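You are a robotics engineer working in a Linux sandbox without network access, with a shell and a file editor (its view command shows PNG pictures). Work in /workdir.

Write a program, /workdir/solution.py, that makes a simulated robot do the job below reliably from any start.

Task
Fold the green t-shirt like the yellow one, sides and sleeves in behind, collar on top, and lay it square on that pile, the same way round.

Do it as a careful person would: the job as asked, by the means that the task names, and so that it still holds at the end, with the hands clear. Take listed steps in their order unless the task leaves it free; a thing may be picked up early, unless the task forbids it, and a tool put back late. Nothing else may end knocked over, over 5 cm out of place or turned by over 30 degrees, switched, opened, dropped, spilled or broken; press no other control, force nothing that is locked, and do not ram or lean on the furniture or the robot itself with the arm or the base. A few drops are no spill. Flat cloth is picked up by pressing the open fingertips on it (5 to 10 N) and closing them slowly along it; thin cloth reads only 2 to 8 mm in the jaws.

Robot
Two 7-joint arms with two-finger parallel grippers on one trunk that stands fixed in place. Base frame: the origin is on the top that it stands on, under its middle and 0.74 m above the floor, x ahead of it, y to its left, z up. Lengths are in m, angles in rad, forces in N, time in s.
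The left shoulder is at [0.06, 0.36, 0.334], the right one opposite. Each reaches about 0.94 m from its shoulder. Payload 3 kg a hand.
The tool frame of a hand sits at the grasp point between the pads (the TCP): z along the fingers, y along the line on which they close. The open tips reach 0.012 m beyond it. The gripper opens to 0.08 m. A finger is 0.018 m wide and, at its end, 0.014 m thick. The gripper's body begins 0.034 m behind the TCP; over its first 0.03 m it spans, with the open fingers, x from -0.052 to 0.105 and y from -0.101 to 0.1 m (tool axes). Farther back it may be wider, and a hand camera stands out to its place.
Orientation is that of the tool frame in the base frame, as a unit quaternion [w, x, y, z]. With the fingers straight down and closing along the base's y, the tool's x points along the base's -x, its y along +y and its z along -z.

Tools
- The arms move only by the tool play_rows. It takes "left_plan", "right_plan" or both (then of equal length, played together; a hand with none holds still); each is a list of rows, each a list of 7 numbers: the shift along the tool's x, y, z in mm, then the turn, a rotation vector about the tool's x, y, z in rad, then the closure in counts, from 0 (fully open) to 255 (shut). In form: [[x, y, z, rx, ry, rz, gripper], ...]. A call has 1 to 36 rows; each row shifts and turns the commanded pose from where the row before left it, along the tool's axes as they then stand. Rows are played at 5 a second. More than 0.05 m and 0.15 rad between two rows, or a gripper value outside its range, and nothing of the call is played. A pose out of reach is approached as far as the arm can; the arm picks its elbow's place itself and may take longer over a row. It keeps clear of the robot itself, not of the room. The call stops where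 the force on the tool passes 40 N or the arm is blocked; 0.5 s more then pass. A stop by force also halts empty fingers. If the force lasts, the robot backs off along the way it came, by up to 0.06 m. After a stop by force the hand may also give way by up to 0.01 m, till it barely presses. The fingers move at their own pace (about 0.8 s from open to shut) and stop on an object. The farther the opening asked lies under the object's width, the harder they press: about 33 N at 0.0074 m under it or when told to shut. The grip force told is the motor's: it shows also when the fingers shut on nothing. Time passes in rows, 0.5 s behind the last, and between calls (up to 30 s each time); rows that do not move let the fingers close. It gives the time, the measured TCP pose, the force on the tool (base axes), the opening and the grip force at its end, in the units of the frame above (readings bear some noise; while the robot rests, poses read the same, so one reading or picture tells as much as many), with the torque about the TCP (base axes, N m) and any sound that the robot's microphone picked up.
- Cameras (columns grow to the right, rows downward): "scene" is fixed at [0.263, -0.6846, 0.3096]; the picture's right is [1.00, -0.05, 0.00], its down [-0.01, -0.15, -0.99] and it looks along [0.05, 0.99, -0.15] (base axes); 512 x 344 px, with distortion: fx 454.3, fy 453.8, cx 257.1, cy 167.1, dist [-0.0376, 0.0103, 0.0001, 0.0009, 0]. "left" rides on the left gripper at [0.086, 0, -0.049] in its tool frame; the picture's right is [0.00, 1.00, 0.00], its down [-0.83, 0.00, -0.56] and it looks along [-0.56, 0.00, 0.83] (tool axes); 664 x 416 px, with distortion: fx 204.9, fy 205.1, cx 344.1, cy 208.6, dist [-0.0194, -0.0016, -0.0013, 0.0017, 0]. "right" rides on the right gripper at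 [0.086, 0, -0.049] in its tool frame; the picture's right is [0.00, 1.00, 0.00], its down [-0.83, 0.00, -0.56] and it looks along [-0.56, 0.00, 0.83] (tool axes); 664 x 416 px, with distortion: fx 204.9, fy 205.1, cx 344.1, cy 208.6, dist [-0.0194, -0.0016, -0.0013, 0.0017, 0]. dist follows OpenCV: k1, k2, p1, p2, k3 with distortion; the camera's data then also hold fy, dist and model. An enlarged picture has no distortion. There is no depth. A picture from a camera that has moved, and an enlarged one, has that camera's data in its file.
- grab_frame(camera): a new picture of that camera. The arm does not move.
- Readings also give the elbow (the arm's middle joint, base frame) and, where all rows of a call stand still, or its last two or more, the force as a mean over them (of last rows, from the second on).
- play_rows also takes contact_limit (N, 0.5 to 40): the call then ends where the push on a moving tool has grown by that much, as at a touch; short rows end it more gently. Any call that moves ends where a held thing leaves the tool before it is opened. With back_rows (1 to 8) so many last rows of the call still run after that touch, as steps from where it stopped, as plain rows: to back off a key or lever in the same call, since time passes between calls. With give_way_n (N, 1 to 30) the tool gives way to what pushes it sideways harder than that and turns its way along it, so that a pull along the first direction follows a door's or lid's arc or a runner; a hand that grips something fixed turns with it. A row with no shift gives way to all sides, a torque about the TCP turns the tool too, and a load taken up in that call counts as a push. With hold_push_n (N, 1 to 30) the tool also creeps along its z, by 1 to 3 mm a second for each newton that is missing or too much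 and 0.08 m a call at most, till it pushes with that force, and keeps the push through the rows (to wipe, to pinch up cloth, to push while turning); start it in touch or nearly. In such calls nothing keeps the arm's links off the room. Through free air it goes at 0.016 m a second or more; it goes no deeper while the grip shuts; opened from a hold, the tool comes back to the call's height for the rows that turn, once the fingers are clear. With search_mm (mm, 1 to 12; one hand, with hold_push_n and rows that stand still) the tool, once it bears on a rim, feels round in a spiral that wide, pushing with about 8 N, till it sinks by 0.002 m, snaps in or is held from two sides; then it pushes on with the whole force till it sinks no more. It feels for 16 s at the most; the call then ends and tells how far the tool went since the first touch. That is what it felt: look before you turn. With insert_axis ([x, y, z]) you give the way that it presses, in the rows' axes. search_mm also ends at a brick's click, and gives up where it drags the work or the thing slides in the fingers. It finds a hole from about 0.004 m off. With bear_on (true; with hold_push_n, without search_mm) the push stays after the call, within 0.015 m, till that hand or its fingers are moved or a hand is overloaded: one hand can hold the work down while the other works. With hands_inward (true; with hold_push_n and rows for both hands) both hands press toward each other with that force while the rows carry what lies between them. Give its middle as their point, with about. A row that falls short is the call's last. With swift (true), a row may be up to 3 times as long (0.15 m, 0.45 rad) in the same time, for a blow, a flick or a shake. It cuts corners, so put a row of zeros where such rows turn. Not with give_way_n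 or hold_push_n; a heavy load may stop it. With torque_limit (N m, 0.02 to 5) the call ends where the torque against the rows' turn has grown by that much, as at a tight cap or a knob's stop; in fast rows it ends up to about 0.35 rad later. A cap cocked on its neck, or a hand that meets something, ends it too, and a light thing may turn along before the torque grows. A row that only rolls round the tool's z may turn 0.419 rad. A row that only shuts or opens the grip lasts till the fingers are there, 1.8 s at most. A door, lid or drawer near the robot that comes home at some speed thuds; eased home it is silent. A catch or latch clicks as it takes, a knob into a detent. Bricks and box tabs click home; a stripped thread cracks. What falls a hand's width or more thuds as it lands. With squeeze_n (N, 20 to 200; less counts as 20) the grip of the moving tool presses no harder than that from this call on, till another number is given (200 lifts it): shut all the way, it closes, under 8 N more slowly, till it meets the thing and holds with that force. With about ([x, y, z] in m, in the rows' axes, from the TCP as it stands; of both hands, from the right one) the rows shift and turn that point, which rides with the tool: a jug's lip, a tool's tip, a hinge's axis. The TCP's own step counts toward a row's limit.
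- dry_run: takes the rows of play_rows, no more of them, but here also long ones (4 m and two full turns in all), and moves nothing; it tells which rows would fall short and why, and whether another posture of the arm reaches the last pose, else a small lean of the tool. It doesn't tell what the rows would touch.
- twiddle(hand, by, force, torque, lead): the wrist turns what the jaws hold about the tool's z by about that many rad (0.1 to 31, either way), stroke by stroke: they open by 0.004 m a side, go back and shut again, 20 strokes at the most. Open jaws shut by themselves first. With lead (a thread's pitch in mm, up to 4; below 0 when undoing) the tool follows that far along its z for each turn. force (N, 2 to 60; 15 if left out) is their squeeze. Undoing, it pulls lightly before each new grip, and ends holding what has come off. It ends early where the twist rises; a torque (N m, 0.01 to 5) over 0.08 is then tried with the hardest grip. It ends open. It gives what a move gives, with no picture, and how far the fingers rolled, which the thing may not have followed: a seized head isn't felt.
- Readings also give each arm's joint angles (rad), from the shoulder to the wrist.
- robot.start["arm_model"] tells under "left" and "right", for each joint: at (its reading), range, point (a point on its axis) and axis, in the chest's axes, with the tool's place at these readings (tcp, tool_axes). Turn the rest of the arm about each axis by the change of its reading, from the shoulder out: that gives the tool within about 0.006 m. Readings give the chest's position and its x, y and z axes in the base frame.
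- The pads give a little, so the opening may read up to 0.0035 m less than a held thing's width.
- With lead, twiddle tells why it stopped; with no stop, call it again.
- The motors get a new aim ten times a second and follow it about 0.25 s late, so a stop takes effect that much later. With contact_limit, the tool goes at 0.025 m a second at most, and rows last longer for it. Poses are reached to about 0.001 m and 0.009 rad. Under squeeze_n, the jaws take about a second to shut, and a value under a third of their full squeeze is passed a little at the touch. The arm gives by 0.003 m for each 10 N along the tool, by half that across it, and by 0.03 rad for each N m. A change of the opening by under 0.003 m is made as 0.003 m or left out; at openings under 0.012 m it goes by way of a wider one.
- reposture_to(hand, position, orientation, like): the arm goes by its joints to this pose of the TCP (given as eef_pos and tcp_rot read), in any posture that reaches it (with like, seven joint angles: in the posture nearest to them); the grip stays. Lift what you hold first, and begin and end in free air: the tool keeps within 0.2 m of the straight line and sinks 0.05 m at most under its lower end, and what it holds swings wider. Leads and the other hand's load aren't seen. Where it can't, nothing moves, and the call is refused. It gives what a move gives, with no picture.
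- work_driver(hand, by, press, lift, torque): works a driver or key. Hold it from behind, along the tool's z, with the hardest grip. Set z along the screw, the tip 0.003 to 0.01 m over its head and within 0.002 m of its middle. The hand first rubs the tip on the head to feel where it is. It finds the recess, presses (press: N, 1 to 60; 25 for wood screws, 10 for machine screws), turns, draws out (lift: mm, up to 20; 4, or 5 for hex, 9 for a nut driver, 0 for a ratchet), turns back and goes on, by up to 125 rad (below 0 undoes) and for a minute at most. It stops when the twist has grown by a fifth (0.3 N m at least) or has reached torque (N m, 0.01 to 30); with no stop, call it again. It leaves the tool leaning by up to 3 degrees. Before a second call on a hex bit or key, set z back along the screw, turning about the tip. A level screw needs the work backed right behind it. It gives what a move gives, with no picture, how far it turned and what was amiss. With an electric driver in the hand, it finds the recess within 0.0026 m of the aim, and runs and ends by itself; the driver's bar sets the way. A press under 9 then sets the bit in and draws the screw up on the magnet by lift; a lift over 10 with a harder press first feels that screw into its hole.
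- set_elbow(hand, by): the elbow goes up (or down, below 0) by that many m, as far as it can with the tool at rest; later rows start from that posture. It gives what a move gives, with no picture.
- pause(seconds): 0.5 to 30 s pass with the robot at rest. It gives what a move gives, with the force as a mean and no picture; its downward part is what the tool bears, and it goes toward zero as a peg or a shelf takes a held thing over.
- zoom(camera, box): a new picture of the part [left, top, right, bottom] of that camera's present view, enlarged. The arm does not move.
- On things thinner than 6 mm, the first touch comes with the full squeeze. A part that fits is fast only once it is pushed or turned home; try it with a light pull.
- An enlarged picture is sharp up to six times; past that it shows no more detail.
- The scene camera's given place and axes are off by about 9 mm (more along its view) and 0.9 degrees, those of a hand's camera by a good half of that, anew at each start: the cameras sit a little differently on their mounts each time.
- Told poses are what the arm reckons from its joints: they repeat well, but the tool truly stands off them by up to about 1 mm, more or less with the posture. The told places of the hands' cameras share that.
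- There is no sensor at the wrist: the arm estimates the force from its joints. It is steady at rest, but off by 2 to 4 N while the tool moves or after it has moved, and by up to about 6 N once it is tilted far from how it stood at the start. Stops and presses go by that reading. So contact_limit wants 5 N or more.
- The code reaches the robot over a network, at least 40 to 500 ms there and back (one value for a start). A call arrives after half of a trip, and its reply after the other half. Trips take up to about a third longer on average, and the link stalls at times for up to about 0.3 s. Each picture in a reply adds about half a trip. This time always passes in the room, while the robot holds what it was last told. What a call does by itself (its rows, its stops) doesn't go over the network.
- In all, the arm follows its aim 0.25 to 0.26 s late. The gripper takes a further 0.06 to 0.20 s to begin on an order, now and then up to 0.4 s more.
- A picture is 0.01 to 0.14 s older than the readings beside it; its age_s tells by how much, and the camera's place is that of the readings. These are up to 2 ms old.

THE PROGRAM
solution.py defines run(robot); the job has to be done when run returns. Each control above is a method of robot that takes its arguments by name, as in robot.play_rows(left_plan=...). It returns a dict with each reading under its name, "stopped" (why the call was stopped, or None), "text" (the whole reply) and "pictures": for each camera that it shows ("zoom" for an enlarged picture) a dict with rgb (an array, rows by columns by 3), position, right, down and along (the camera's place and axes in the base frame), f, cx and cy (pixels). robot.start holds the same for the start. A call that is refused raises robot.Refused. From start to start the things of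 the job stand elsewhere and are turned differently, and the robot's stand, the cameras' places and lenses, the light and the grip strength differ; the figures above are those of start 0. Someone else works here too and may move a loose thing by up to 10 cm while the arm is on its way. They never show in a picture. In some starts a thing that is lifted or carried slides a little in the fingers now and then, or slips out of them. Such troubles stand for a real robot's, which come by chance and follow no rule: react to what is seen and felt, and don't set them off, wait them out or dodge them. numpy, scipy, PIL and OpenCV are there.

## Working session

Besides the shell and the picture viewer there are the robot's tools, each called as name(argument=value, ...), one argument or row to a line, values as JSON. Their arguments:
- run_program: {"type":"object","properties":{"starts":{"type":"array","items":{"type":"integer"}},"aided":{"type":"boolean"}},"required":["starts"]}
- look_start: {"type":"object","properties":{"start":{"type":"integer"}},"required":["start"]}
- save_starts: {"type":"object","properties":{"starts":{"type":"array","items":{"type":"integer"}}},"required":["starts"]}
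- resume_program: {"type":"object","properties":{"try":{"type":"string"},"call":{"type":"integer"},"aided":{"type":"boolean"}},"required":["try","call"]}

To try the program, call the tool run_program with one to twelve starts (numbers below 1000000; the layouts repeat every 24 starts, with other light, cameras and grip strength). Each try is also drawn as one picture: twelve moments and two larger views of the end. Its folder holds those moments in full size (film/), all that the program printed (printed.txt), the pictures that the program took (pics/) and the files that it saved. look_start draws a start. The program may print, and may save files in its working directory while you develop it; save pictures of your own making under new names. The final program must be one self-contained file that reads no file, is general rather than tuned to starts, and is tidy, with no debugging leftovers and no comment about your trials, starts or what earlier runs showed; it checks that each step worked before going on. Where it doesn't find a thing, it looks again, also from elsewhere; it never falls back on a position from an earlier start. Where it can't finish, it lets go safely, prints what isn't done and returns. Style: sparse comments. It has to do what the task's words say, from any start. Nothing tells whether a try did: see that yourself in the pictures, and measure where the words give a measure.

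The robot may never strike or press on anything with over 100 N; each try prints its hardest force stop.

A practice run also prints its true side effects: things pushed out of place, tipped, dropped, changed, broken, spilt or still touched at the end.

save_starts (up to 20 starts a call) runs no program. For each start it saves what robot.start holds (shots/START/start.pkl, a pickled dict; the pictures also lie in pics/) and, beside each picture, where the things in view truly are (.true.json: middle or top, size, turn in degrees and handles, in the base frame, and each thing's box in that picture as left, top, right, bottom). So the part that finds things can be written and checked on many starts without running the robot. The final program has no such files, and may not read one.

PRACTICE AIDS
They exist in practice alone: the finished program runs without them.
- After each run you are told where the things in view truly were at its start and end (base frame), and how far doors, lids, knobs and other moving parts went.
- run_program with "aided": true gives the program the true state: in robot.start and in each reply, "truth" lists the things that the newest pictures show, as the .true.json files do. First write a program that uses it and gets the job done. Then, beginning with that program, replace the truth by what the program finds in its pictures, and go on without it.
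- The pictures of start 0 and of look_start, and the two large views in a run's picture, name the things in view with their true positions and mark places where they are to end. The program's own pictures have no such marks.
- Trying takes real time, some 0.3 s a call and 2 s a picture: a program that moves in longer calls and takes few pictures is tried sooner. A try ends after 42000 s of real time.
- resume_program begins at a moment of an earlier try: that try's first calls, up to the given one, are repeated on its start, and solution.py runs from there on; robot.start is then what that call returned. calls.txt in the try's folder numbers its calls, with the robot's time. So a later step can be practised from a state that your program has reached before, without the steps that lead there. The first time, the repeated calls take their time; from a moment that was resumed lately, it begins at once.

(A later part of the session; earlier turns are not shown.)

View /workdir/tmp/b1.png

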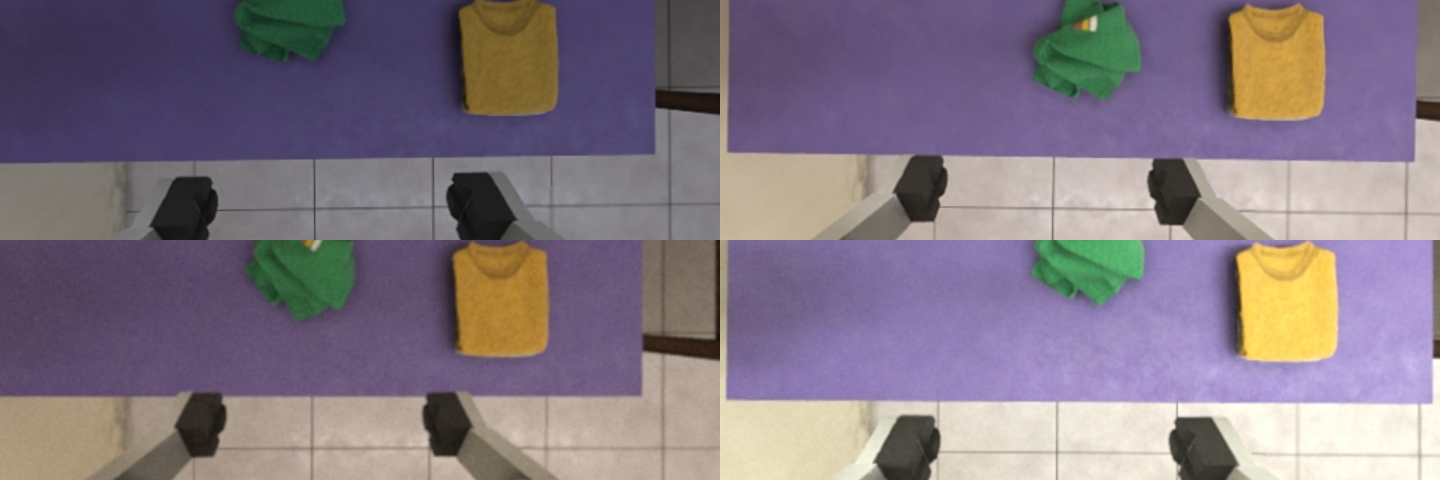

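View /workdir/tmp/a.png

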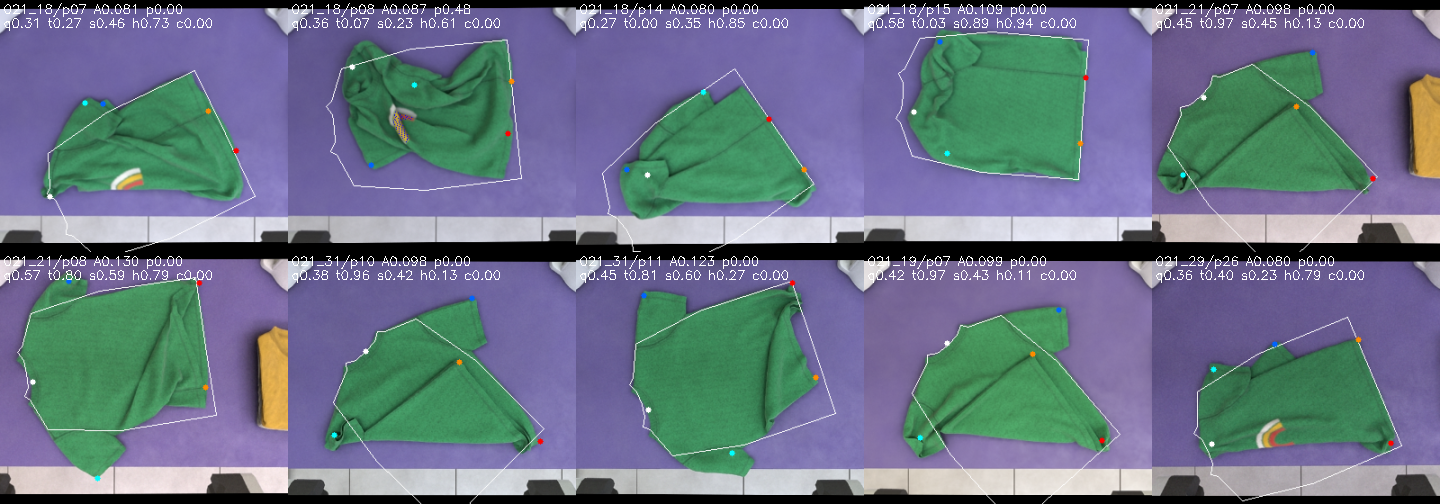

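```bash
cd /workdir; wc -l dev/new/*.py; cat dev/new/a_arms.py
```

```text
  355 dev/new/a_arms.py
  312 dev/new/b_see.py
  668 dev/new/c_job.py
   29 dev/new/y_dry.py
   42 dev/new/y_edge.py
   95 dev/new/z_dbg.py
 1501 total
"""Folds a crumpled t-shirt like the one on the pile and lays it on that pile."""
import contextlib
import itertools
from collections import namedtuple

import cv2
import numpy as np
from scipy import ndimage
from scipy.spatial.transform import Rotation as Rot

HANDS = ("left", "right")
SIDE = {"left": 1, "right": -1}
OTHER = {"left": "right", "right": "left"}
FULL_OPEN = 0.08
CAMERA_AT = np.array([0.086, 0.0, -0.049])
CAMERA_TILT = 0.594
# The arms keep over the table: there are walls and furniture beyond it.
BACK_X, RIGHT_Y, LEFT_Y = -0.2, -0.66, 0.76
FAST, STEADY, GENTLE = 0.4, 0.22, 0.13


class Trouble(Exception):
    """A step did not work out."""


class OutOfReach(Trouble):
    """A step cannot be begun from here."""


# ---------------------------------------------------------------- geometry

def unit(v):
    return np.asarray(v, float) / (np.linalg.norm(v) + 1e-12)


def heading(v):
    return np.arctan2(v[1], v[0])


def direction(angle):
    return np.stack([np.cos(angle), np.sin(angle)], -1)


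def wrap(angle, period=2 * np.pi):
    return (angle + period / 2) % period - period / 2


class Frame:
    """A garment's axes on the table: u across it, v from the collar toward the hem."""

    def __init__(self, origin, angle):
        self.origin, self.angle = np.array(origin), angle
        self.across, self.along = direction(angle + np.pi / 2), direction(angle)

    def table(self, uv):
        return self.origin + np.asarray(uv) @ np.array([self.across, self.along])

    def local(self, xy):
        return (np.asarray(xy) - self.origin) @ np.array([self.across, self.along]).T


# ---------------------------------------------------------------- arms

# A hand's state: its place, its yaw (0 closes along y), its wrist's lean toward x and y, its opening.
PLACE, YAW, LEAN, OPENING = slice(0, 3), 3, slice(4, 6), 6
KEEP = np.nan
UNSAFE = 1000
MOST_ROWS = 36
DOWN = Rot.from_rotvec([0, np.pi, 0])
LEANS = np.array(list(itertools.product([0, -0.25, 0.25, 0.5, 0.75], [0, -0.22, 0.22, -0.5, 0.5])))


def state(xy=(KEEP, KEEP), z=KEEP, yaw=KEEP, lean=(KEEP, KEEP), opening=KEEP):
    return np.array([*xy, z, yaw, *lean, opening], float)


def rotation(states):
    s = np.reshape(states, (-1, 7))
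    zero = np.zeros(len(s))
    return (Rot.from_rotvec(np.c_[-s[:, 5], s[:, 4], zero])
            * Rot.from_rotvec(np.c_[zero, zero, s[:, YAW]]) * DOWN)


def rows_between(start, goal, count):
    states = np.linspace(start, goal, count + 1)
    rots = rotation(states)
    shifts = rots[:-1].inv().apply(np.diff(states[:, PLACE], axis=0)) * 1000
    turns = (rots[:-1].inv() * rots[1:]).as_rotvec()
    closure = np.clip(np.round(255 * (1 - states[1:, OPENING] / FULL_OPEN)), 0, 255)
    return np.c_[shifts, turns, closure]


def rows_needed(start, goal, pace):
    pieces = rows_between(start, goal, 8)
    shift, turn = (8 * np.linalg.norm(part, axis=1).max() for part in (pieces[:, :3], pieces[:, 3:6]))
    return int(np.ceil(max(shift / (200 * pace), turn / max(0.14, 0.65 * pace)) - 1e-6))


def leaning(wanted, scale=1.0):
    """The wanted state, then the same with other leans."""
    choices = np.tile(wanted, (len(LEANS), 1))
    choices[:, LEAN] += scale * LEANS
    return choices


def step(goals, pace=STEADY, rows=1, pressing=False):
    """Goals map a hand to a state, or to a choice of states with the preferred one first."""
    return {**goals, "pace": pace, "rows": rows, "pressing": pressing}


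class ArmModel:
    """Predicts the joints and the swept volume of one arm for a batch of tool paths."""

    # A joint, how far from it along its link and how far toward the other arm, and a radius.
    LINK_BALLS = np.array([
        [1, -0.27, 0, 0.09], [1, -0.13, -0.02, 0.07], [1, 0, 0.065, 0.064], [1, 0, -0.065, 0.064],
        [2, -0.21, 0.01, 0.065], [2, -0.1, 0, 0.062], [3, 0, 0.05, 0.062], [3, 0, -0.05, 0.062],
        [4, -0.3, 0, 0.062], [4, -0.22, 0, 0.06], [4, -0.15, 0.06, 0.05], [4, -0.075, 0.085, 0.045],
        [4, 0, 0.075, 0.06], [4, 0, 0, 0.056]])
    TOOL_BALLS = np.array([
        [0, 0, -0.245, 0.052], [0, 0, -0.19, 0.054], [0, 0, -0.13, 0.05], [0.055, 0, -0.12, 0.036],
        [0, 0, -0.07, 0.038], [0, 0.07, -0.064, 0.038], [0, -0.07, -0.064, 0.038],
        [-0.04, 0, -0.075, 0.027], [0.086, 0, -0.052, 0.026],
        [0, 0.025, -0.012, 0.018], [0, -0.025, -0.012, 0.018]])
    TOOL_CORNERS = np.array([[0, 0.1, -0.034], [0, -0.1, -0.034], [0.105, 0, -0.034],
                             [-0.052, 0, -0.034], [0, 0.03, 0.0], [0, -0.03, 0.0]])
    RADII = np.r_[LINK_BALLS[:, 3], 0.054, TOOL_BALLS[:, 3]].astype(np.float32)
    COLUMN, LINKS, WRIST_ON = slice(0, 4), slice(4, 14), slice(11, None)

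    def __init__(self, model, chest, side):
        self.side = side
        self.zero = np.array(model["at"])
        self.low, self.high = np.array(model["range"]).T
        self.points = np.array(model["point"]) + chest
        self.axes = np.array([unit(a) for a in model["axis"]])
        self.tcp = np.array(model["tcp"]) + chest
        self.tool = Rot.from_matrix(np.array(model["tool_axes"]).T).as_matrix()
        self.skew = [np.cross(np.eye(3), a) for a in self.axes]

    def rough_yaw(self, q):
        return heading(-self.tool[:, 0]) + (q - self.zero) @ self.axes[:, 2]

    def forward(self, q):
        rot, shift = np.tile(np.eye(3), (len(q), 1, 1)), np.zeros((len(q), 3))
        points, axes = [], []
        for i, k in enumerate(self.skew):
            rows = rot.reshape(-1, 3)
            points.append((rows @ self.points[i]).reshape(-1, 3) + shift)
            axes.append((rows @ self.axes[i]).reshape(-1, 3))
            turn = (q[:, i] - self.zero[i])[:, None, None]
            rot = (rot + np.sin(turn) * (rows @ k).reshape(-1, 3, 3)
                   + (1 - np.cos(turn)) * (rows @ (k @ k)).reshape(-1, 3, 3))
            shift = points[-1] - (rot.reshape(-1, 3) @ self.points[i]).reshape(-1, 3)
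        return rot @ self.tcp + shift, rot @ self.tool, np.stack(points, 1), np.stack(axes, 1)

    def follow(self, q, states):
        """Joint paths for tool paths (paths x steps), moving the joints as little as it can."""
        rots = rotation(states).as_matrix().reshape(*states.shape[:2], 3, 3)
        path = []
        for t in range(states.shape[1]):
            for _ in range(3):
                tcp, rot, points, axes = self.forward(q)
                error = np.c_[states[:, t, PLACE] - tcp,
                              0.5 * np.cross(rot, rots[:, t], axis=1).sum(2)]
                jac = np.concatenate([np.cross(axes, tcp[:, None] - points), axes], 2)
                gram = jac.transpose(0, 2, 1) @ jac + 1e-4 * np.eye(6)
                move = (jac @ np.linalg.solve(gram, error[..., None]))[..., 0]
                move *= np.minimum(1, 0.5 / (np.abs(move).max(1, keepdims=True) + 1e-9))
                q = np.clip(q + move, self.low, self.high)
            path.append(q)
        return np.stack(path, 1)

    def rehearse(self, q, states, ground):
        """The last joints, the balls on the way and the least clearance of each path."""
        path = self.follow(q, states)
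        joints = path.reshape(-1, 7)
        tcp, rot, p, a = self.forward(joints)
        joint = self.LINK_BALLS[:, 0].astype(int)
        links = p[:, joint] - self.side * (self.LINK_BALLS[:, 1:2] * a[:, joint // 2 * 2]
                                           + self.LINK_BALLS[:, 2:3] * a[:, joint // 2 * 2 + 1])
        tool = tcp[:, None] + self.TOOL_BALLS[:, :3] @ rot.transpose(0, 2, 1)
        corners = tcp[:, None] + self.TOOL_CORNERS @ rot.transpose(0, 2, 1)
        wrist = (links[:, -1:] + tool[:, :1]) / 2
        balls = np.concatenate([links, wrist, tool], 1).astype(np.float32)
        x, y, z = balls.transpose(2, 0, 1)
        foot = np.sqrt((x - 0.02) ** 2 + y ** 2 + (z - 0.06) ** 2) - 0.06
        mast = np.hypot(x + 0.16 * z, y) - 0.022
        own = (distances(balls[:, self.COLUMN], balls[:, self.WRIST_ON])
               - self.RADII[self.COLUMN, None] - self.RADII[self.WRIST_ON])
        margins = np.stack([
            0.05 - 10 * np.linalg.norm(tcp - states[..., PLACE].reshape(-1, 3), axis=1),
            0.1 * (np.minimum(joints - self.low, self.high - joints).min(1) - 0.03),
            (np.minimum.reduce([x - BACK_X, y - RIGHT_Y, LEFT_Y - y]) - self.RADII).min(1),
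            (np.minimum(foot, mast) - self.RADII).min(1),
            own.min((1, 2)),
            (z - self.RADII)[:, self.LINKS].min(1) - 0.06,
            2 * (corners[..., 2] - ground(corners[..., :2])).min(1)], 1)
        shape = path.shape[:2]
        return path[:, -1], balls.reshape(*shape, -1, 3), margins.reshape(*shape, -1).min(1)


def distances(a, b):
    squares = (a * a).sum(-1)[..., None] + (b * b).sum(-1)[..., None, :] - 2 * a @ b.swapaxes(-1, -2)
    return np.sqrt(np.maximum(squares, 0))


def cheapest(costs, groups, count):
    """Indices of the few cheapest safe entries of each group."""
    order = np.argsort(costs)[:np.sum(costs < UNSAFE)]
    return np.array([i for g in np.unique(groups) for i in order[groups[order] == g][:count]], int)


def gap_between(left, right):
    """The least gap between the arms on each pair of paths."""
    gaps = distances(left, right) - ArmModel.RADII - ArmModel.RADII[:, None]
    return gaps.min((1, 2, 3), initial=1)


class Hands:
    """Both arms: plans their steps on the arm models and plays them as rows."""

    def __init__(self, robot, ground):
        self.robot, self.ground = robot, ground
        self.reading = robot.start
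        chest = np.array(robot.start["chest position"])
        self.model = {h: ArmModel(robot.start["arm_model"][h], chest, SIDE[h]) for h in HANDS}
        self.opening = {h: self.width(h) for h in HANDS}
        self.clearance = 0.025

    def place(self, hand):
        return np.array(self.reading[hand + "_eef_pos"])

    def joints(self, hand):
        return np.array(self.reading[hand + "_joint angles"])

    def width(self, hand):
        return self.reading[hand + "_grip_width"]

    def holds(self, hand):
        return self.opening[hand] == 0 and self.width(hand) > 0.0006

    def state(self, hand):
        rot = Rot.from_quat(np.roll(self.reading[hand + "_tcp_rot"], -1))
        up = rot.apply([0, 0, -1])
        lean = np.arccos(np.clip(up[2], -1, 1)) * unit(up[:2])
        yaw = self.model[hand].rough_yaw(self.joints(hand))
        upright = Rot.from_rotvec([lean[1], -lean[0], 0]) * rot
        yaw += wrap(heading(upright.apply([-1, 0, 0])) - yaw)
        return np.r_[self.place(hand), yaw, lean, self.opening[hand]]

    def natural(self, hand, goal):
        """The joints at that state after a straight way from the starting posture."""
        model = self.model[hand]
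        way = np.linspace(state(model.tcp[:2], model.tcp[2], 0, (0, 0), 0), goal, 10)
        return model.follow(model.zero[None], way[None])[0, -1]

    def twist(self, hand):
        return np.abs(self.joints(hand) - self.natural(hand, self.state(hand))).max()

    def straighten(self, hand, goal):
        self.reading = self.robot.reposture_to(
            hand=hand, position=goal[PLACE].tolist(), like=self.natural(hand, goal).tolist(),
            orientation=np.roll(rotation(goal).as_quat()[0], 1).tolist())

    def risk(self, margin):
        return 100 * np.maximum(0, self.clearance - margin) + UNSAFE * (margin < 0)

    def plan(self, options, batch=8):
        """The cheapest safe one of (cost, steps) options, as its index and its settled steps."""
        order = sorted(range(len(options)), key=lambda i: options[i][0])
        best = (UNSAFE, None, None)
        for beam, first in itertools.product((2, 6), range(0, len(order), batch)):
            if best[0] > options[order[first]][0] + 6:
                best = min(best, self.search(options, order[first:first + batch], beam), key=lambda b: b[0])
        if best[1] is None:
            raise OutOfReach("the arms cannot get there")
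        return best[1:]

    def search(self, options, chosen, beam):
        """Beam search through the choices of each step."""
        which = np.array(chosen)
        cost = np.array([options[i][0] for i in which], float)
        joints = {h: np.tile(self.joints(h), (len(which), 1)) for h in HANDS}
        trail = {h: np.tile(self.state(h), (len(which), 1, 1)) for h in HANDS}
        at_rest = {h: self.model[h].rehearse(joints[h][:1], trail[h][:1], self.ground)[2] for h in HANDS}
        for n in range(len(options[which[0]][1])):
            steps = [options[i][1][n] for i in which]
            legs = {h: self.legs(h, steps, trail[h][:, -1]) for h in HANDS}
            travel = max(np.abs((end - start)[..., :6] / [0.07, 0.07, 0.07, 0.4, 0.3, 0.3]).max()
                         for start, end in legs.values())
            count = int(np.clip(np.ceil(travel), 1, 9))
            shares = np.arange(1, count + 1)[:, None] / count
            found = {}
            for hand, (start, end) in legs.items():
                states = start[:, :, None] + (end - start)[:, :, None] * shares
                q, balls, margins = self.model[hand].rehearse(
                    np.repeat(joints[hand], end.shape[1], 0), states.reshape(-1, count, 7), self.ground)
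                if hand in at_rest:
                    # A hand may stay in a tight spot, or leave it.
                    margins = np.where(margins > at_rest[hand] - 0.002, np.maximum(margins, 0), margins)
                    if any(hand in s for s in steps):
                        del at_rest[hand]
                effort = (np.square(end - end[:, :1])[..., LEAN].sum(-1)
                          + 0.5 * np.square(end - start)[..., LEAN].sum(-1))
                # A tightly bent arm presses unsteadily.
                bent = 40 * np.maximum(0, q[:, 3] - 2.7) * steps[0]["pressing"]
                found[hand] = (effort + (self.risk(margins.min(1)) + bent).reshape(effort.shape),
                               q.reshape(*effort.shape, 7), balls.reshape(*effort.shape, count, -1, 3))
            left, right = found["left"], found["right"]
            total = cost[:, None, None] + left[0][:, :, None] + right[0][:, None]
            e, a, b = np.nonzero(total < UNSAFE)
            guess = total[e, a, b] + self.risk(gap_between(left[2][e, a, -1:], right[2][e, b, -1:]))
            e, a, b = (v[cheapest(guess, which[e], 60)] for v in (e, a, b))
            exact = total[e, a, b] + self.risk(gap_between(left[2][e, a], right[2][e, b]))
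            kept = cheapest(exact, which[e], beam)
            if not len(kept):
                return UNSAFE, None, None
            which, cost = which[e[kept]], exact[kept]
            for hand, choice in zip(HANDS, (a[kept], b[kept])):
                joints[hand] = found[hand][1][e[kept], choice]
                trail[hand] = np.concatenate(
                    [trail[hand][e[kept]], legs[hand][1][e[kept], choice][:, None]], 1)
        k = np.argmin(cost)
        return cost[k], which[k], [{**s, **{h: trail[h][k, n + 1] for h in HANDS if h in s}}
                                   for n, s in enumerate(options[which[k]][1])]

    @staticmethod
    def legs(hand, steps, starts):
        choices = [np.atleast_2d(s.get(hand, state())) for s in steps]
        ends = np.array([np.resize(c, (max(map(len, choices)), 7)) for c in choices])
        return starts[:, None], np.where(np.isnan(ends), starts[:, None], ends)

    def play(self, steps, **options):
        """Plays settled steps; tells whether the hands got there without a stop."""
        now = {h: self.state(h) for h in HANDS if any(h in s for s in steps)}
        rows, total = {h: [] for h in now}, 0
        for n, s in enumerate(steps):
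            goals = {h: self.legs(h, [s], start[None])[1][0, 0] for h, start in now.items()}
            count = max([s["rows"]] + [rows_needed(now[h], goals[h], s["pace"]) for h in now])
            if n and total + count > MOST_ROWS:
                self.play(steps[:n], **options)
                return not self.reading["stopped"] and self.play(steps[n:], **options)
            for hand in now:
                rows[hand] += rows_between(now[hand], goals[hand], count).tolist()
            now, total = goals, total + count
        if any(s["pace"] > STEADY for s in steps):
            options["swift"] = True
        for first in range(0, total if now else 0, MOST_ROWS):
            part = {h + "_plan": r[first:first + MOST_ROWS] for h, r in rows.items()}
            self.reading = self.robot.play_rows(**part, **options)
            if self.reading["stopped"]:
                break
        self.opening.update({h: goal[OPENING] for h, goal in now.items()})
        return not self.reading["stopped"] and all(
            np.linalg.norm(self.place(h) - goal[PLACE]) < 0.015 for h, goal in now.items())
```

```bash
cd /workdir; cat dev/new/b_see.py
```

```text
# ---------------------------------------------------------------- seeing

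CELL = 0.002
MAP_ORIGIN = np.array([-0.04, -0.66])
MAP_SHAPE = (360, 720)

# The right half of the flat shirt, in its own frame.
TOP_LINE = np.array([[0, 0.013], [0.03, 0.011], [0.05, 0], [0.06, 0.012], [0.131, 0.042]])
SIDE_LINE = np.array([[0.157, 0.2], [0.155, 0.415]])
HEM_LINE = np.array([[0.155, 0.415], [0, 0.415]])
SLEEVE_ROOM = np.array([[0.19, 0.045], [0.25, 0.11], [0.245, 0.19], [0.2, 0.25], [0.157, 0.25]])
LENGTH = HEM_LINE[0, 1]
PRINT_BASE, PRINT_SIZE, PRINT_BAND = 0.2, np.array([0.0535, 0.074]), (0.42, 0.8)
PRINT_MIDDLE = 0.17
PRINT_AREA = np.pi / 2 * PRINT_SIZE.prod() * (PRINT_BAND[1] ** 2 - PRINT_BAND[0] ** 2)


def to_table(cells):
    return MAP_ORIGIN + np.asarray(cells) * CELL


def cell_index(xy, origin=MAP_ORIGIN, shape=MAP_SHAPE):
    cells = np.round((np.asarray(xy) - origin) / CELL).astype(int)
    return np.clip(cells[..., 0], 0, shape[0] - 1), np.clip(cells[..., 1], 0, shape[1] - 1)


MAP_POINTS = to_table(np.indices(MAP_SHAPE).transpose(1, 2, 0))


def project(picture, points):
    d = points - picture["position"]
    depth = np.maximum(d @ picture["along"], 1e-3)
    x, y = d @ picture["right"] / depth, d @ picture["down"] / depth
    if "dist" in picture:
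        k1, k2, p1, p2, k3 = picture["dist"]
        r2 = np.minimum(x * x + y * y, 6.0)
        k = 1 + r2 * (k1 + r2 * (k2 + r2 * k3))
        x, y = (x * k + 2 * p1 * x * y + p2 * (r2 + 2 * x * x),
                y * k + p1 * (r2 + 2 * y * y) + 2 * p2 * x * y)
    return np.stack([picture["f"] * x + picture["cx"],
                     picture.get("fy", picture["f"]) * y + picture["cy"]], -1)


def plan_view(picture, height):
    """The picture as a map of the level plane at that height."""
    uv = project(picture, np.dstack([MAP_POINTS, np.full(MAP_SHAPE, height)])).astype(np.float32)
    return cv2.remap(picture["rgb"], uv[..., 0], uv[..., 1], cv2.INTER_LINEAR)


def colours(rgb):
    """Masks of what is green, what is red or yellow, and what is yellow."""
    r, g, b = cv2.GaussianBlur(rgb.astype(np.float32), (0, 0), 0.7).transpose(2, 0, 1)
    warm = (r > 1.4 * b + 6) & (r > 0.9 * g) & (r > 0.85 * np.median(r[r > 1]))
    return (g > 1.15 * r + 2) & (g > b + 2), warm, warm & (g > 1.25 * b) & (g > 0.55 * r)


def largest(mask):
    labels, count = ndimage.label(ndimage.binary_closing(mask))
    if not count:
        return mask
    return ndimage.binary_fill_holes(labels == 1 + np.argmax(np.bincount(labels.ravel())[1:]))


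def distance_to(mask):
    return CELL * cv2.distanceTransform((~mask).astype(np.uint8), cv2.DIST_L2, 5)


def some(points, count):
    return points[np.linspace(0, len(points) - 1, min(count, len(points))).astype(int)]


class Shape:
    """A patch on the map, with its outline and that outline's outward normals."""

    def __init__(self, mask):
        self.mask = mask
        self.points = MAP_POINTS[mask]
        self.area = len(self.points) * CELL ** 2
        self.centre = self.points.mean(0)
        self.depth = distance_to(~mask)
        contours = cv2.findContours(mask.astype(np.uint8), cv2.RETR_EXTERNAL, cv2.CHAIN_APPROX_NONE)[0]
        cells = max(contours, key=len)[:, 0, ::-1]
        slope = np.gradient(ndimage.gaussian_filter(mask.astype(np.float32), 2.5))
        self.normals = heading([-s[tuple(cells.T)] for s in slope])
        self.outline = to_table(cells) + 0.5 * CELL * direction(self.normals)

    def farthest(self, xy):
        return self.outline[np.argmax(np.linalg.norm(self.outline - xy, axis=1))]

    def extreme(self, way):
        return self.outline[np.argmax(self.outline @ way)]

    def inward(self, tip):
        return unit(self.points[np.linalg.norm(self.points - tip, axis=1) < 0.06].mean(0) - tip)

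    def inside(self, xy, depth, front):
        """The point nearest to xy that lies that deep in the patch and on the table."""
        room = MAP_POINTS[(self.depth >= min(depth, self.depth.max())) & (MAP_POINTS[..., 0] < front)]
        if not len(room):
            raise Trouble("the cloth is not on the table")
        return room[np.argmin(np.linalg.norm(room - xy, axis=1))]

    def notch(self, tip):
        """How deeply the outline is notched near a tip, as it is at a sleeve but not at the hem."""
        near = self.outline[np.linalg.norm(self.outline - tip, axis=1) < 0.19].astype(np.float32)
        hull = cv2.convexHull(near)
        close = near[np.linalg.norm(near - tip, axis=1) < 0.12]
        return max(cv2.pointPolygonTest(hull, tuple(map(float, p)), True) for p in close)

    def bulge(self, angle):
        """How far the outline stands out in that direction beyond the bulk of that side."""
        reach = self.outline @ direction(angle)
        return reach.max() - np.median(reach[np.cos(self.normals - angle) > 0.7])

    def box(self):
        """The middle, the side direction nearest to x, and the size along and across that."""
        corners = cv2.boxPoints(cv2.minAreaRect(self.outline.astype(np.float32)))
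        angle = wrap(heading(corners[1] - corners[0]), np.pi / 2)
        for _ in range(6):
            off = wrap(self.normals - angle, np.pi / 2)
            angle += np.average(off, weights=np.exp(-np.square(off / 0.25)))
        frame = Frame([0, 0], angle)
        low, high = np.percentile(frame.local(self.outline), [3, 97], axis=0)
        return frame.table((low + high) / 2), angle, (high - low)[::-1]


class Shirt(Shape):
    """The green shirt in one picture; its print shows only on the front."""

    def __init__(self, rgb, pile=None):
        green, warm, _ = colours(rgb)
        body = largest(green)
        if body.sum() * CELL ** 2 < 0.008:
            raise Trouble("the green shirt is not in view")
        warm &= body if pile is None else body | (pile.distance(MAP_POINTS) > 0.03) & (distance_to(body) < 0.02)
        super().__init__(largest(body | warm))
        self.print = MAP_POINTS[warm & self.mask]
        self.print_share = len(self.print) * CELL ** 2 / PRINT_AREA


class Pile:
    """The folded shirts: their frame starts in the middle of the collar's edge."""

    def __init__(self, rgb, height):
        mask = largest(colours(rgb)[2])
        if not 0.02 < mask.sum() * CELL ** 2 < 0.08:
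            raise Trouble("the yellow shirt is not in view")
        shape = Shape(mask)
        self.height = height
        self.centre, angle, size = shape.box()
        if size[1] > size[0]:
            angle, size = angle + np.pi / 2, size[::-1]
        self.length, self.width = size
        if shape.area < 0.8 * size.prod() or self.length > 2 * self.width:
            raise Trouble("the yellow shirt is not wholly in view")
        # The shoulders slope, so the collar's end fills less of the rectangle.
        v = Frame(self.centre, angle).local(shape.points)[:, 1]
        if np.sum(v < 0.015 - self.length / 2) > np.sum(v > self.length / 2 - 0.015):
            angle = wrap(angle + np.pi)
        self.frame = Frame(self.centre - direction(angle) * self.length / 2, angle)

    def distance(self, xy):
        beyond = np.abs(self.frame.local(xy) - [0, self.length / 2]) - [self.width / 2, self.length / 2]
        return np.maximum(beyond[..., 0], beyond[..., 1])

    def ground(self, xy):
        return self.height * (self.distance(xy) < 0.025)


def front_edge(rgb):
    """The x at which the table ends: the first straight change of colour right across the map."""
    seen = rgb.any(-1)
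    change = np.abs(cv2.Sobel(cv2.GaussianBlur(rgb.astype(np.float32), (0, 0), 1), -1, 0, 1)).sum(-1)
    rows = [i for i in range(MAP_SHAPE[0] - 6) if MAP_POINTS[i, 0, 0] > 0.4 and seen[i + 6].sum() > 100]
    strength = [np.median(change[i, seen[i + 6]]) for i in rows]
    return MAP_POINTS[rows[np.argmax(strength)] if max(strength) > 40 else rows[-1], 0, 0]


def mirrored(half):
    return np.r_[half, half[::-1] * [-1, 1]]


def edge_samples(line):
    """Points along both halves of an edge, with their outward normals."""
    rows = []
    for a, b in zip(line, line[1:]):
        count = int(np.ceil(np.linalg.norm(b - a) / 0.016))
        for point in a + (b - a) * (np.arange(count)[:, None] + 0.5) / count:
            normal = np.arctan2(b[1] - a[1], a[0] - b[0])
            rows += [[*point, normal], [-point[0], point[1], -normal]]
    return np.array(rows)


class Pattern:
    """The flat shirt's edges, and maps of the distance to its area and to its print."""

    ORIGIN, SHAPE = np.array([-0.36, -0.12]), (360, 330)

    def __init__(self):
        parts = {"top": TOP_LINE, "sides": SIDE_LINE, "hem": HEM_LINE}
        samples = {name: edge_samples(line) for name, line in parts.items()}
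        self.edges = np.concatenate(list(samples.values()))
        self.part = np.concatenate([[name] * len(s) for name, s in samples.items()])
        uv = self.ORIGIN + np.indices(self.SHAPE).transpose(1, 2, 0) * CELL
        self.outside = distance_to(self.filled(np.r_[TOP_LINE, SLEEVE_ROOM, HEM_LINE]))
        radius = np.linalg.norm((uv - [0, PRINT_BASE]) / PRINT_SIZE, axis=-1)
        self.off_print = distance_to(
            (radius > PRINT_BAND[0]) & (radius < PRINT_BAND[1]) & (uv[..., 1] < PRINT_BASE))

    def filled(self, half):
        corners = np.round((mirrored(half) - self.ORIGIN) / CELL)[:, ::-1].astype(np.int32)
        return cv2.fillPoly(np.zeros(self.SHAPE, np.uint8), [corners], 1) > 0

    def read(self, field, uv):
        return field[cell_index(uv, self.ORIGIN, self.SHAPE)]


PATTERN = Pattern()


class Fit:
    """Where the flat shirt's pattern agrees best with the outline and the print."""

    BINS = 16

    def __init__(self, shirt, angle=None):
        self.shirt = shirt
        self.near_edge = np.empty((self.BINS, *MAP_SHAPE), np.float32)
        for k in range(self.BINS):
            alike = np.abs(wrap(shirt.normals - 2 * np.pi * k / self.BINS)) < 0.5
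            mask = np.zeros(MAP_SHAPE, bool)
            mask[cell_index(shirt.outline[alike])] = True
            self.near_edge[k] = np.minimum(distance_to(mask), 1)
        # A pose: where the patch's centre lies in the shirt's frame, and that frame's angle.
        self.quality, pose = self.best_pose() if angle is None else (0, np.array([0, 0.11, angle]))
        self.frame = Frame(Frame(shirt.centre, pose[2]).table(-pose[:2]), pose[2])
        support = self.support(pose[None], 0.014)[0]
        self.top, self.sides, self.hem = (support[PATTERN.part == p].mean() for p in ("top", "sides", "hem"))
        self.collar = self.align_to_collar() if shirt.print_share > 0.6 else 0

    def best_pose(self):
        poses = self.grid([0, 0.2, 0], [0.09, 0.108, np.pi], [11, 13, 61])
        scores = self.score(poses, 0.018)
        rivals = []
        for _ in range(6):
            pose = poses[np.argmax(scores)]
            scores[np.all(np.abs(wrap(poses - pose)) < [0.04, 0.04, 0.3], 1)] = -np.inf
            for span, reach in ((0.018, 0.012), (0.006, 0.009)):
                close = self.grid(pose, [span, span, 5 * span], [7, 7, 7])
                fine = self.score(close, reach)
                pose = close[np.argmax(fine)]
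            rivals.append((fine.max(), pose))
        return max(rivals, key=lambda r: r[0])

    def align_to_collar(self):
        """Runs the frame from the collar through the print; tells how well the collar shows."""
        middle = self.shirt.print.mean(0)
        turns, lengths = np.meshgrid(np.linspace(-0.35, 0.35, 71), PRINT_MIDDLE + np.linspace(-0.024, 0.016, 21))
        angles = self.frame.angle + turns.ravel()
        origins = middle - lengths.reshape(-1, 1) * direction(angles)
        offsets = self.shirt.centre - origins
        poses = np.c_[(offsets * direction(angles + np.pi / 2)).sum(1), (offsets * direction(angles)).sum(1), angles]
        collar = (PATTERN.part == "top") & (np.abs(PATTERN.edges[:, 0]) < 0.08)
        support = self.support(poses, 0.006)[:, collar].mean(1)
        best = np.argmax(support)
        if support[best] > 0.4:
            self.frame = Frame(origins[best], angles[best])
        return support[best]

    @staticmethod
    def grid(middle, spans, counts):
        axes = [np.linspace(m - s, m + s, n) for m, s, n in zip(middle, spans, counts)]
        return np.stack(np.meshgrid(*axes), -1).reshape(-1, 3)

    def support(self, poses, reach):
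        across, along = direction(poses[:, 2:] + np.pi / 2), direction(poses[:, 2:])
        uv = PATTERN.edges[:, :2] - poses[:, None, :2]
        xy = self.shirt.centre + uv[..., :1] * across + uv[..., 1:] * along
        bins = np.round((poses[:, 2:] + PATTERN.edges[:, 2]) * self.BINS / (2 * np.pi)).astype(int)
        return np.exp(-np.square(self.near_edge[(bins % self.BINS, *cell_index(xy))] / reach))

    def stray(self, poses, points, field, reach):
        axes = np.stack([direction(poses[:, 2] + np.pi / 2), direction(poses[:, 2])], -1)
        uv = poses[:, None, :2] + (points - self.shirt.centre) @ axes
        return np.minimum(PATTERN.read(field, uv) / reach, 1).mean(1)

    def score(self, poses, reach):
        score = (self.support(poses, reach).mean(1)
                 - 1.5 * self.stray(poses, some(self.shirt.outline, 70), PATTERN.outside, 0.02 + reach))
        if self.shirt.print_share > 0.2:
            score += min(self.shirt.print_share, 1) * (
                0.4 - 1.2 * self.stray(poses, some(self.shirt.print, 30), PATTERN.off_print, 0.01 + reach))
        return score

    def span(self, v):
        """The least and greatest u that the cloth covers about v."""
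        uv = self.frame.local(self.shirt.points)
        u = uv[np.abs(uv[:, 1] - v) < 0.008, 0]
        return np.percentile(u, [0.5, 99.5]) + [-0.001, 0.001] if len(u) else np.zeros(2)

    def spans(self):
        """Places down the shirt, and how far the cloth reaches to either side at each."""
        stations = np.linspace(0.08, max(self.ends(0)[1] - 0.05, 0.2), 8)
        return stations, np.array([self.span(v) for v in stations]) * [-1, 1]

    def ends(self, u):
        """The least and greatest v that the cloth covers about u."""
        uv = self.frame.local(self.shirt.points)
        v = uv[np.abs(uv[:, 0] - u) < 0.008, 1]
        return np.percentile(v, [0.3, 99.7]) if len(v) else np.zeros(2)
```

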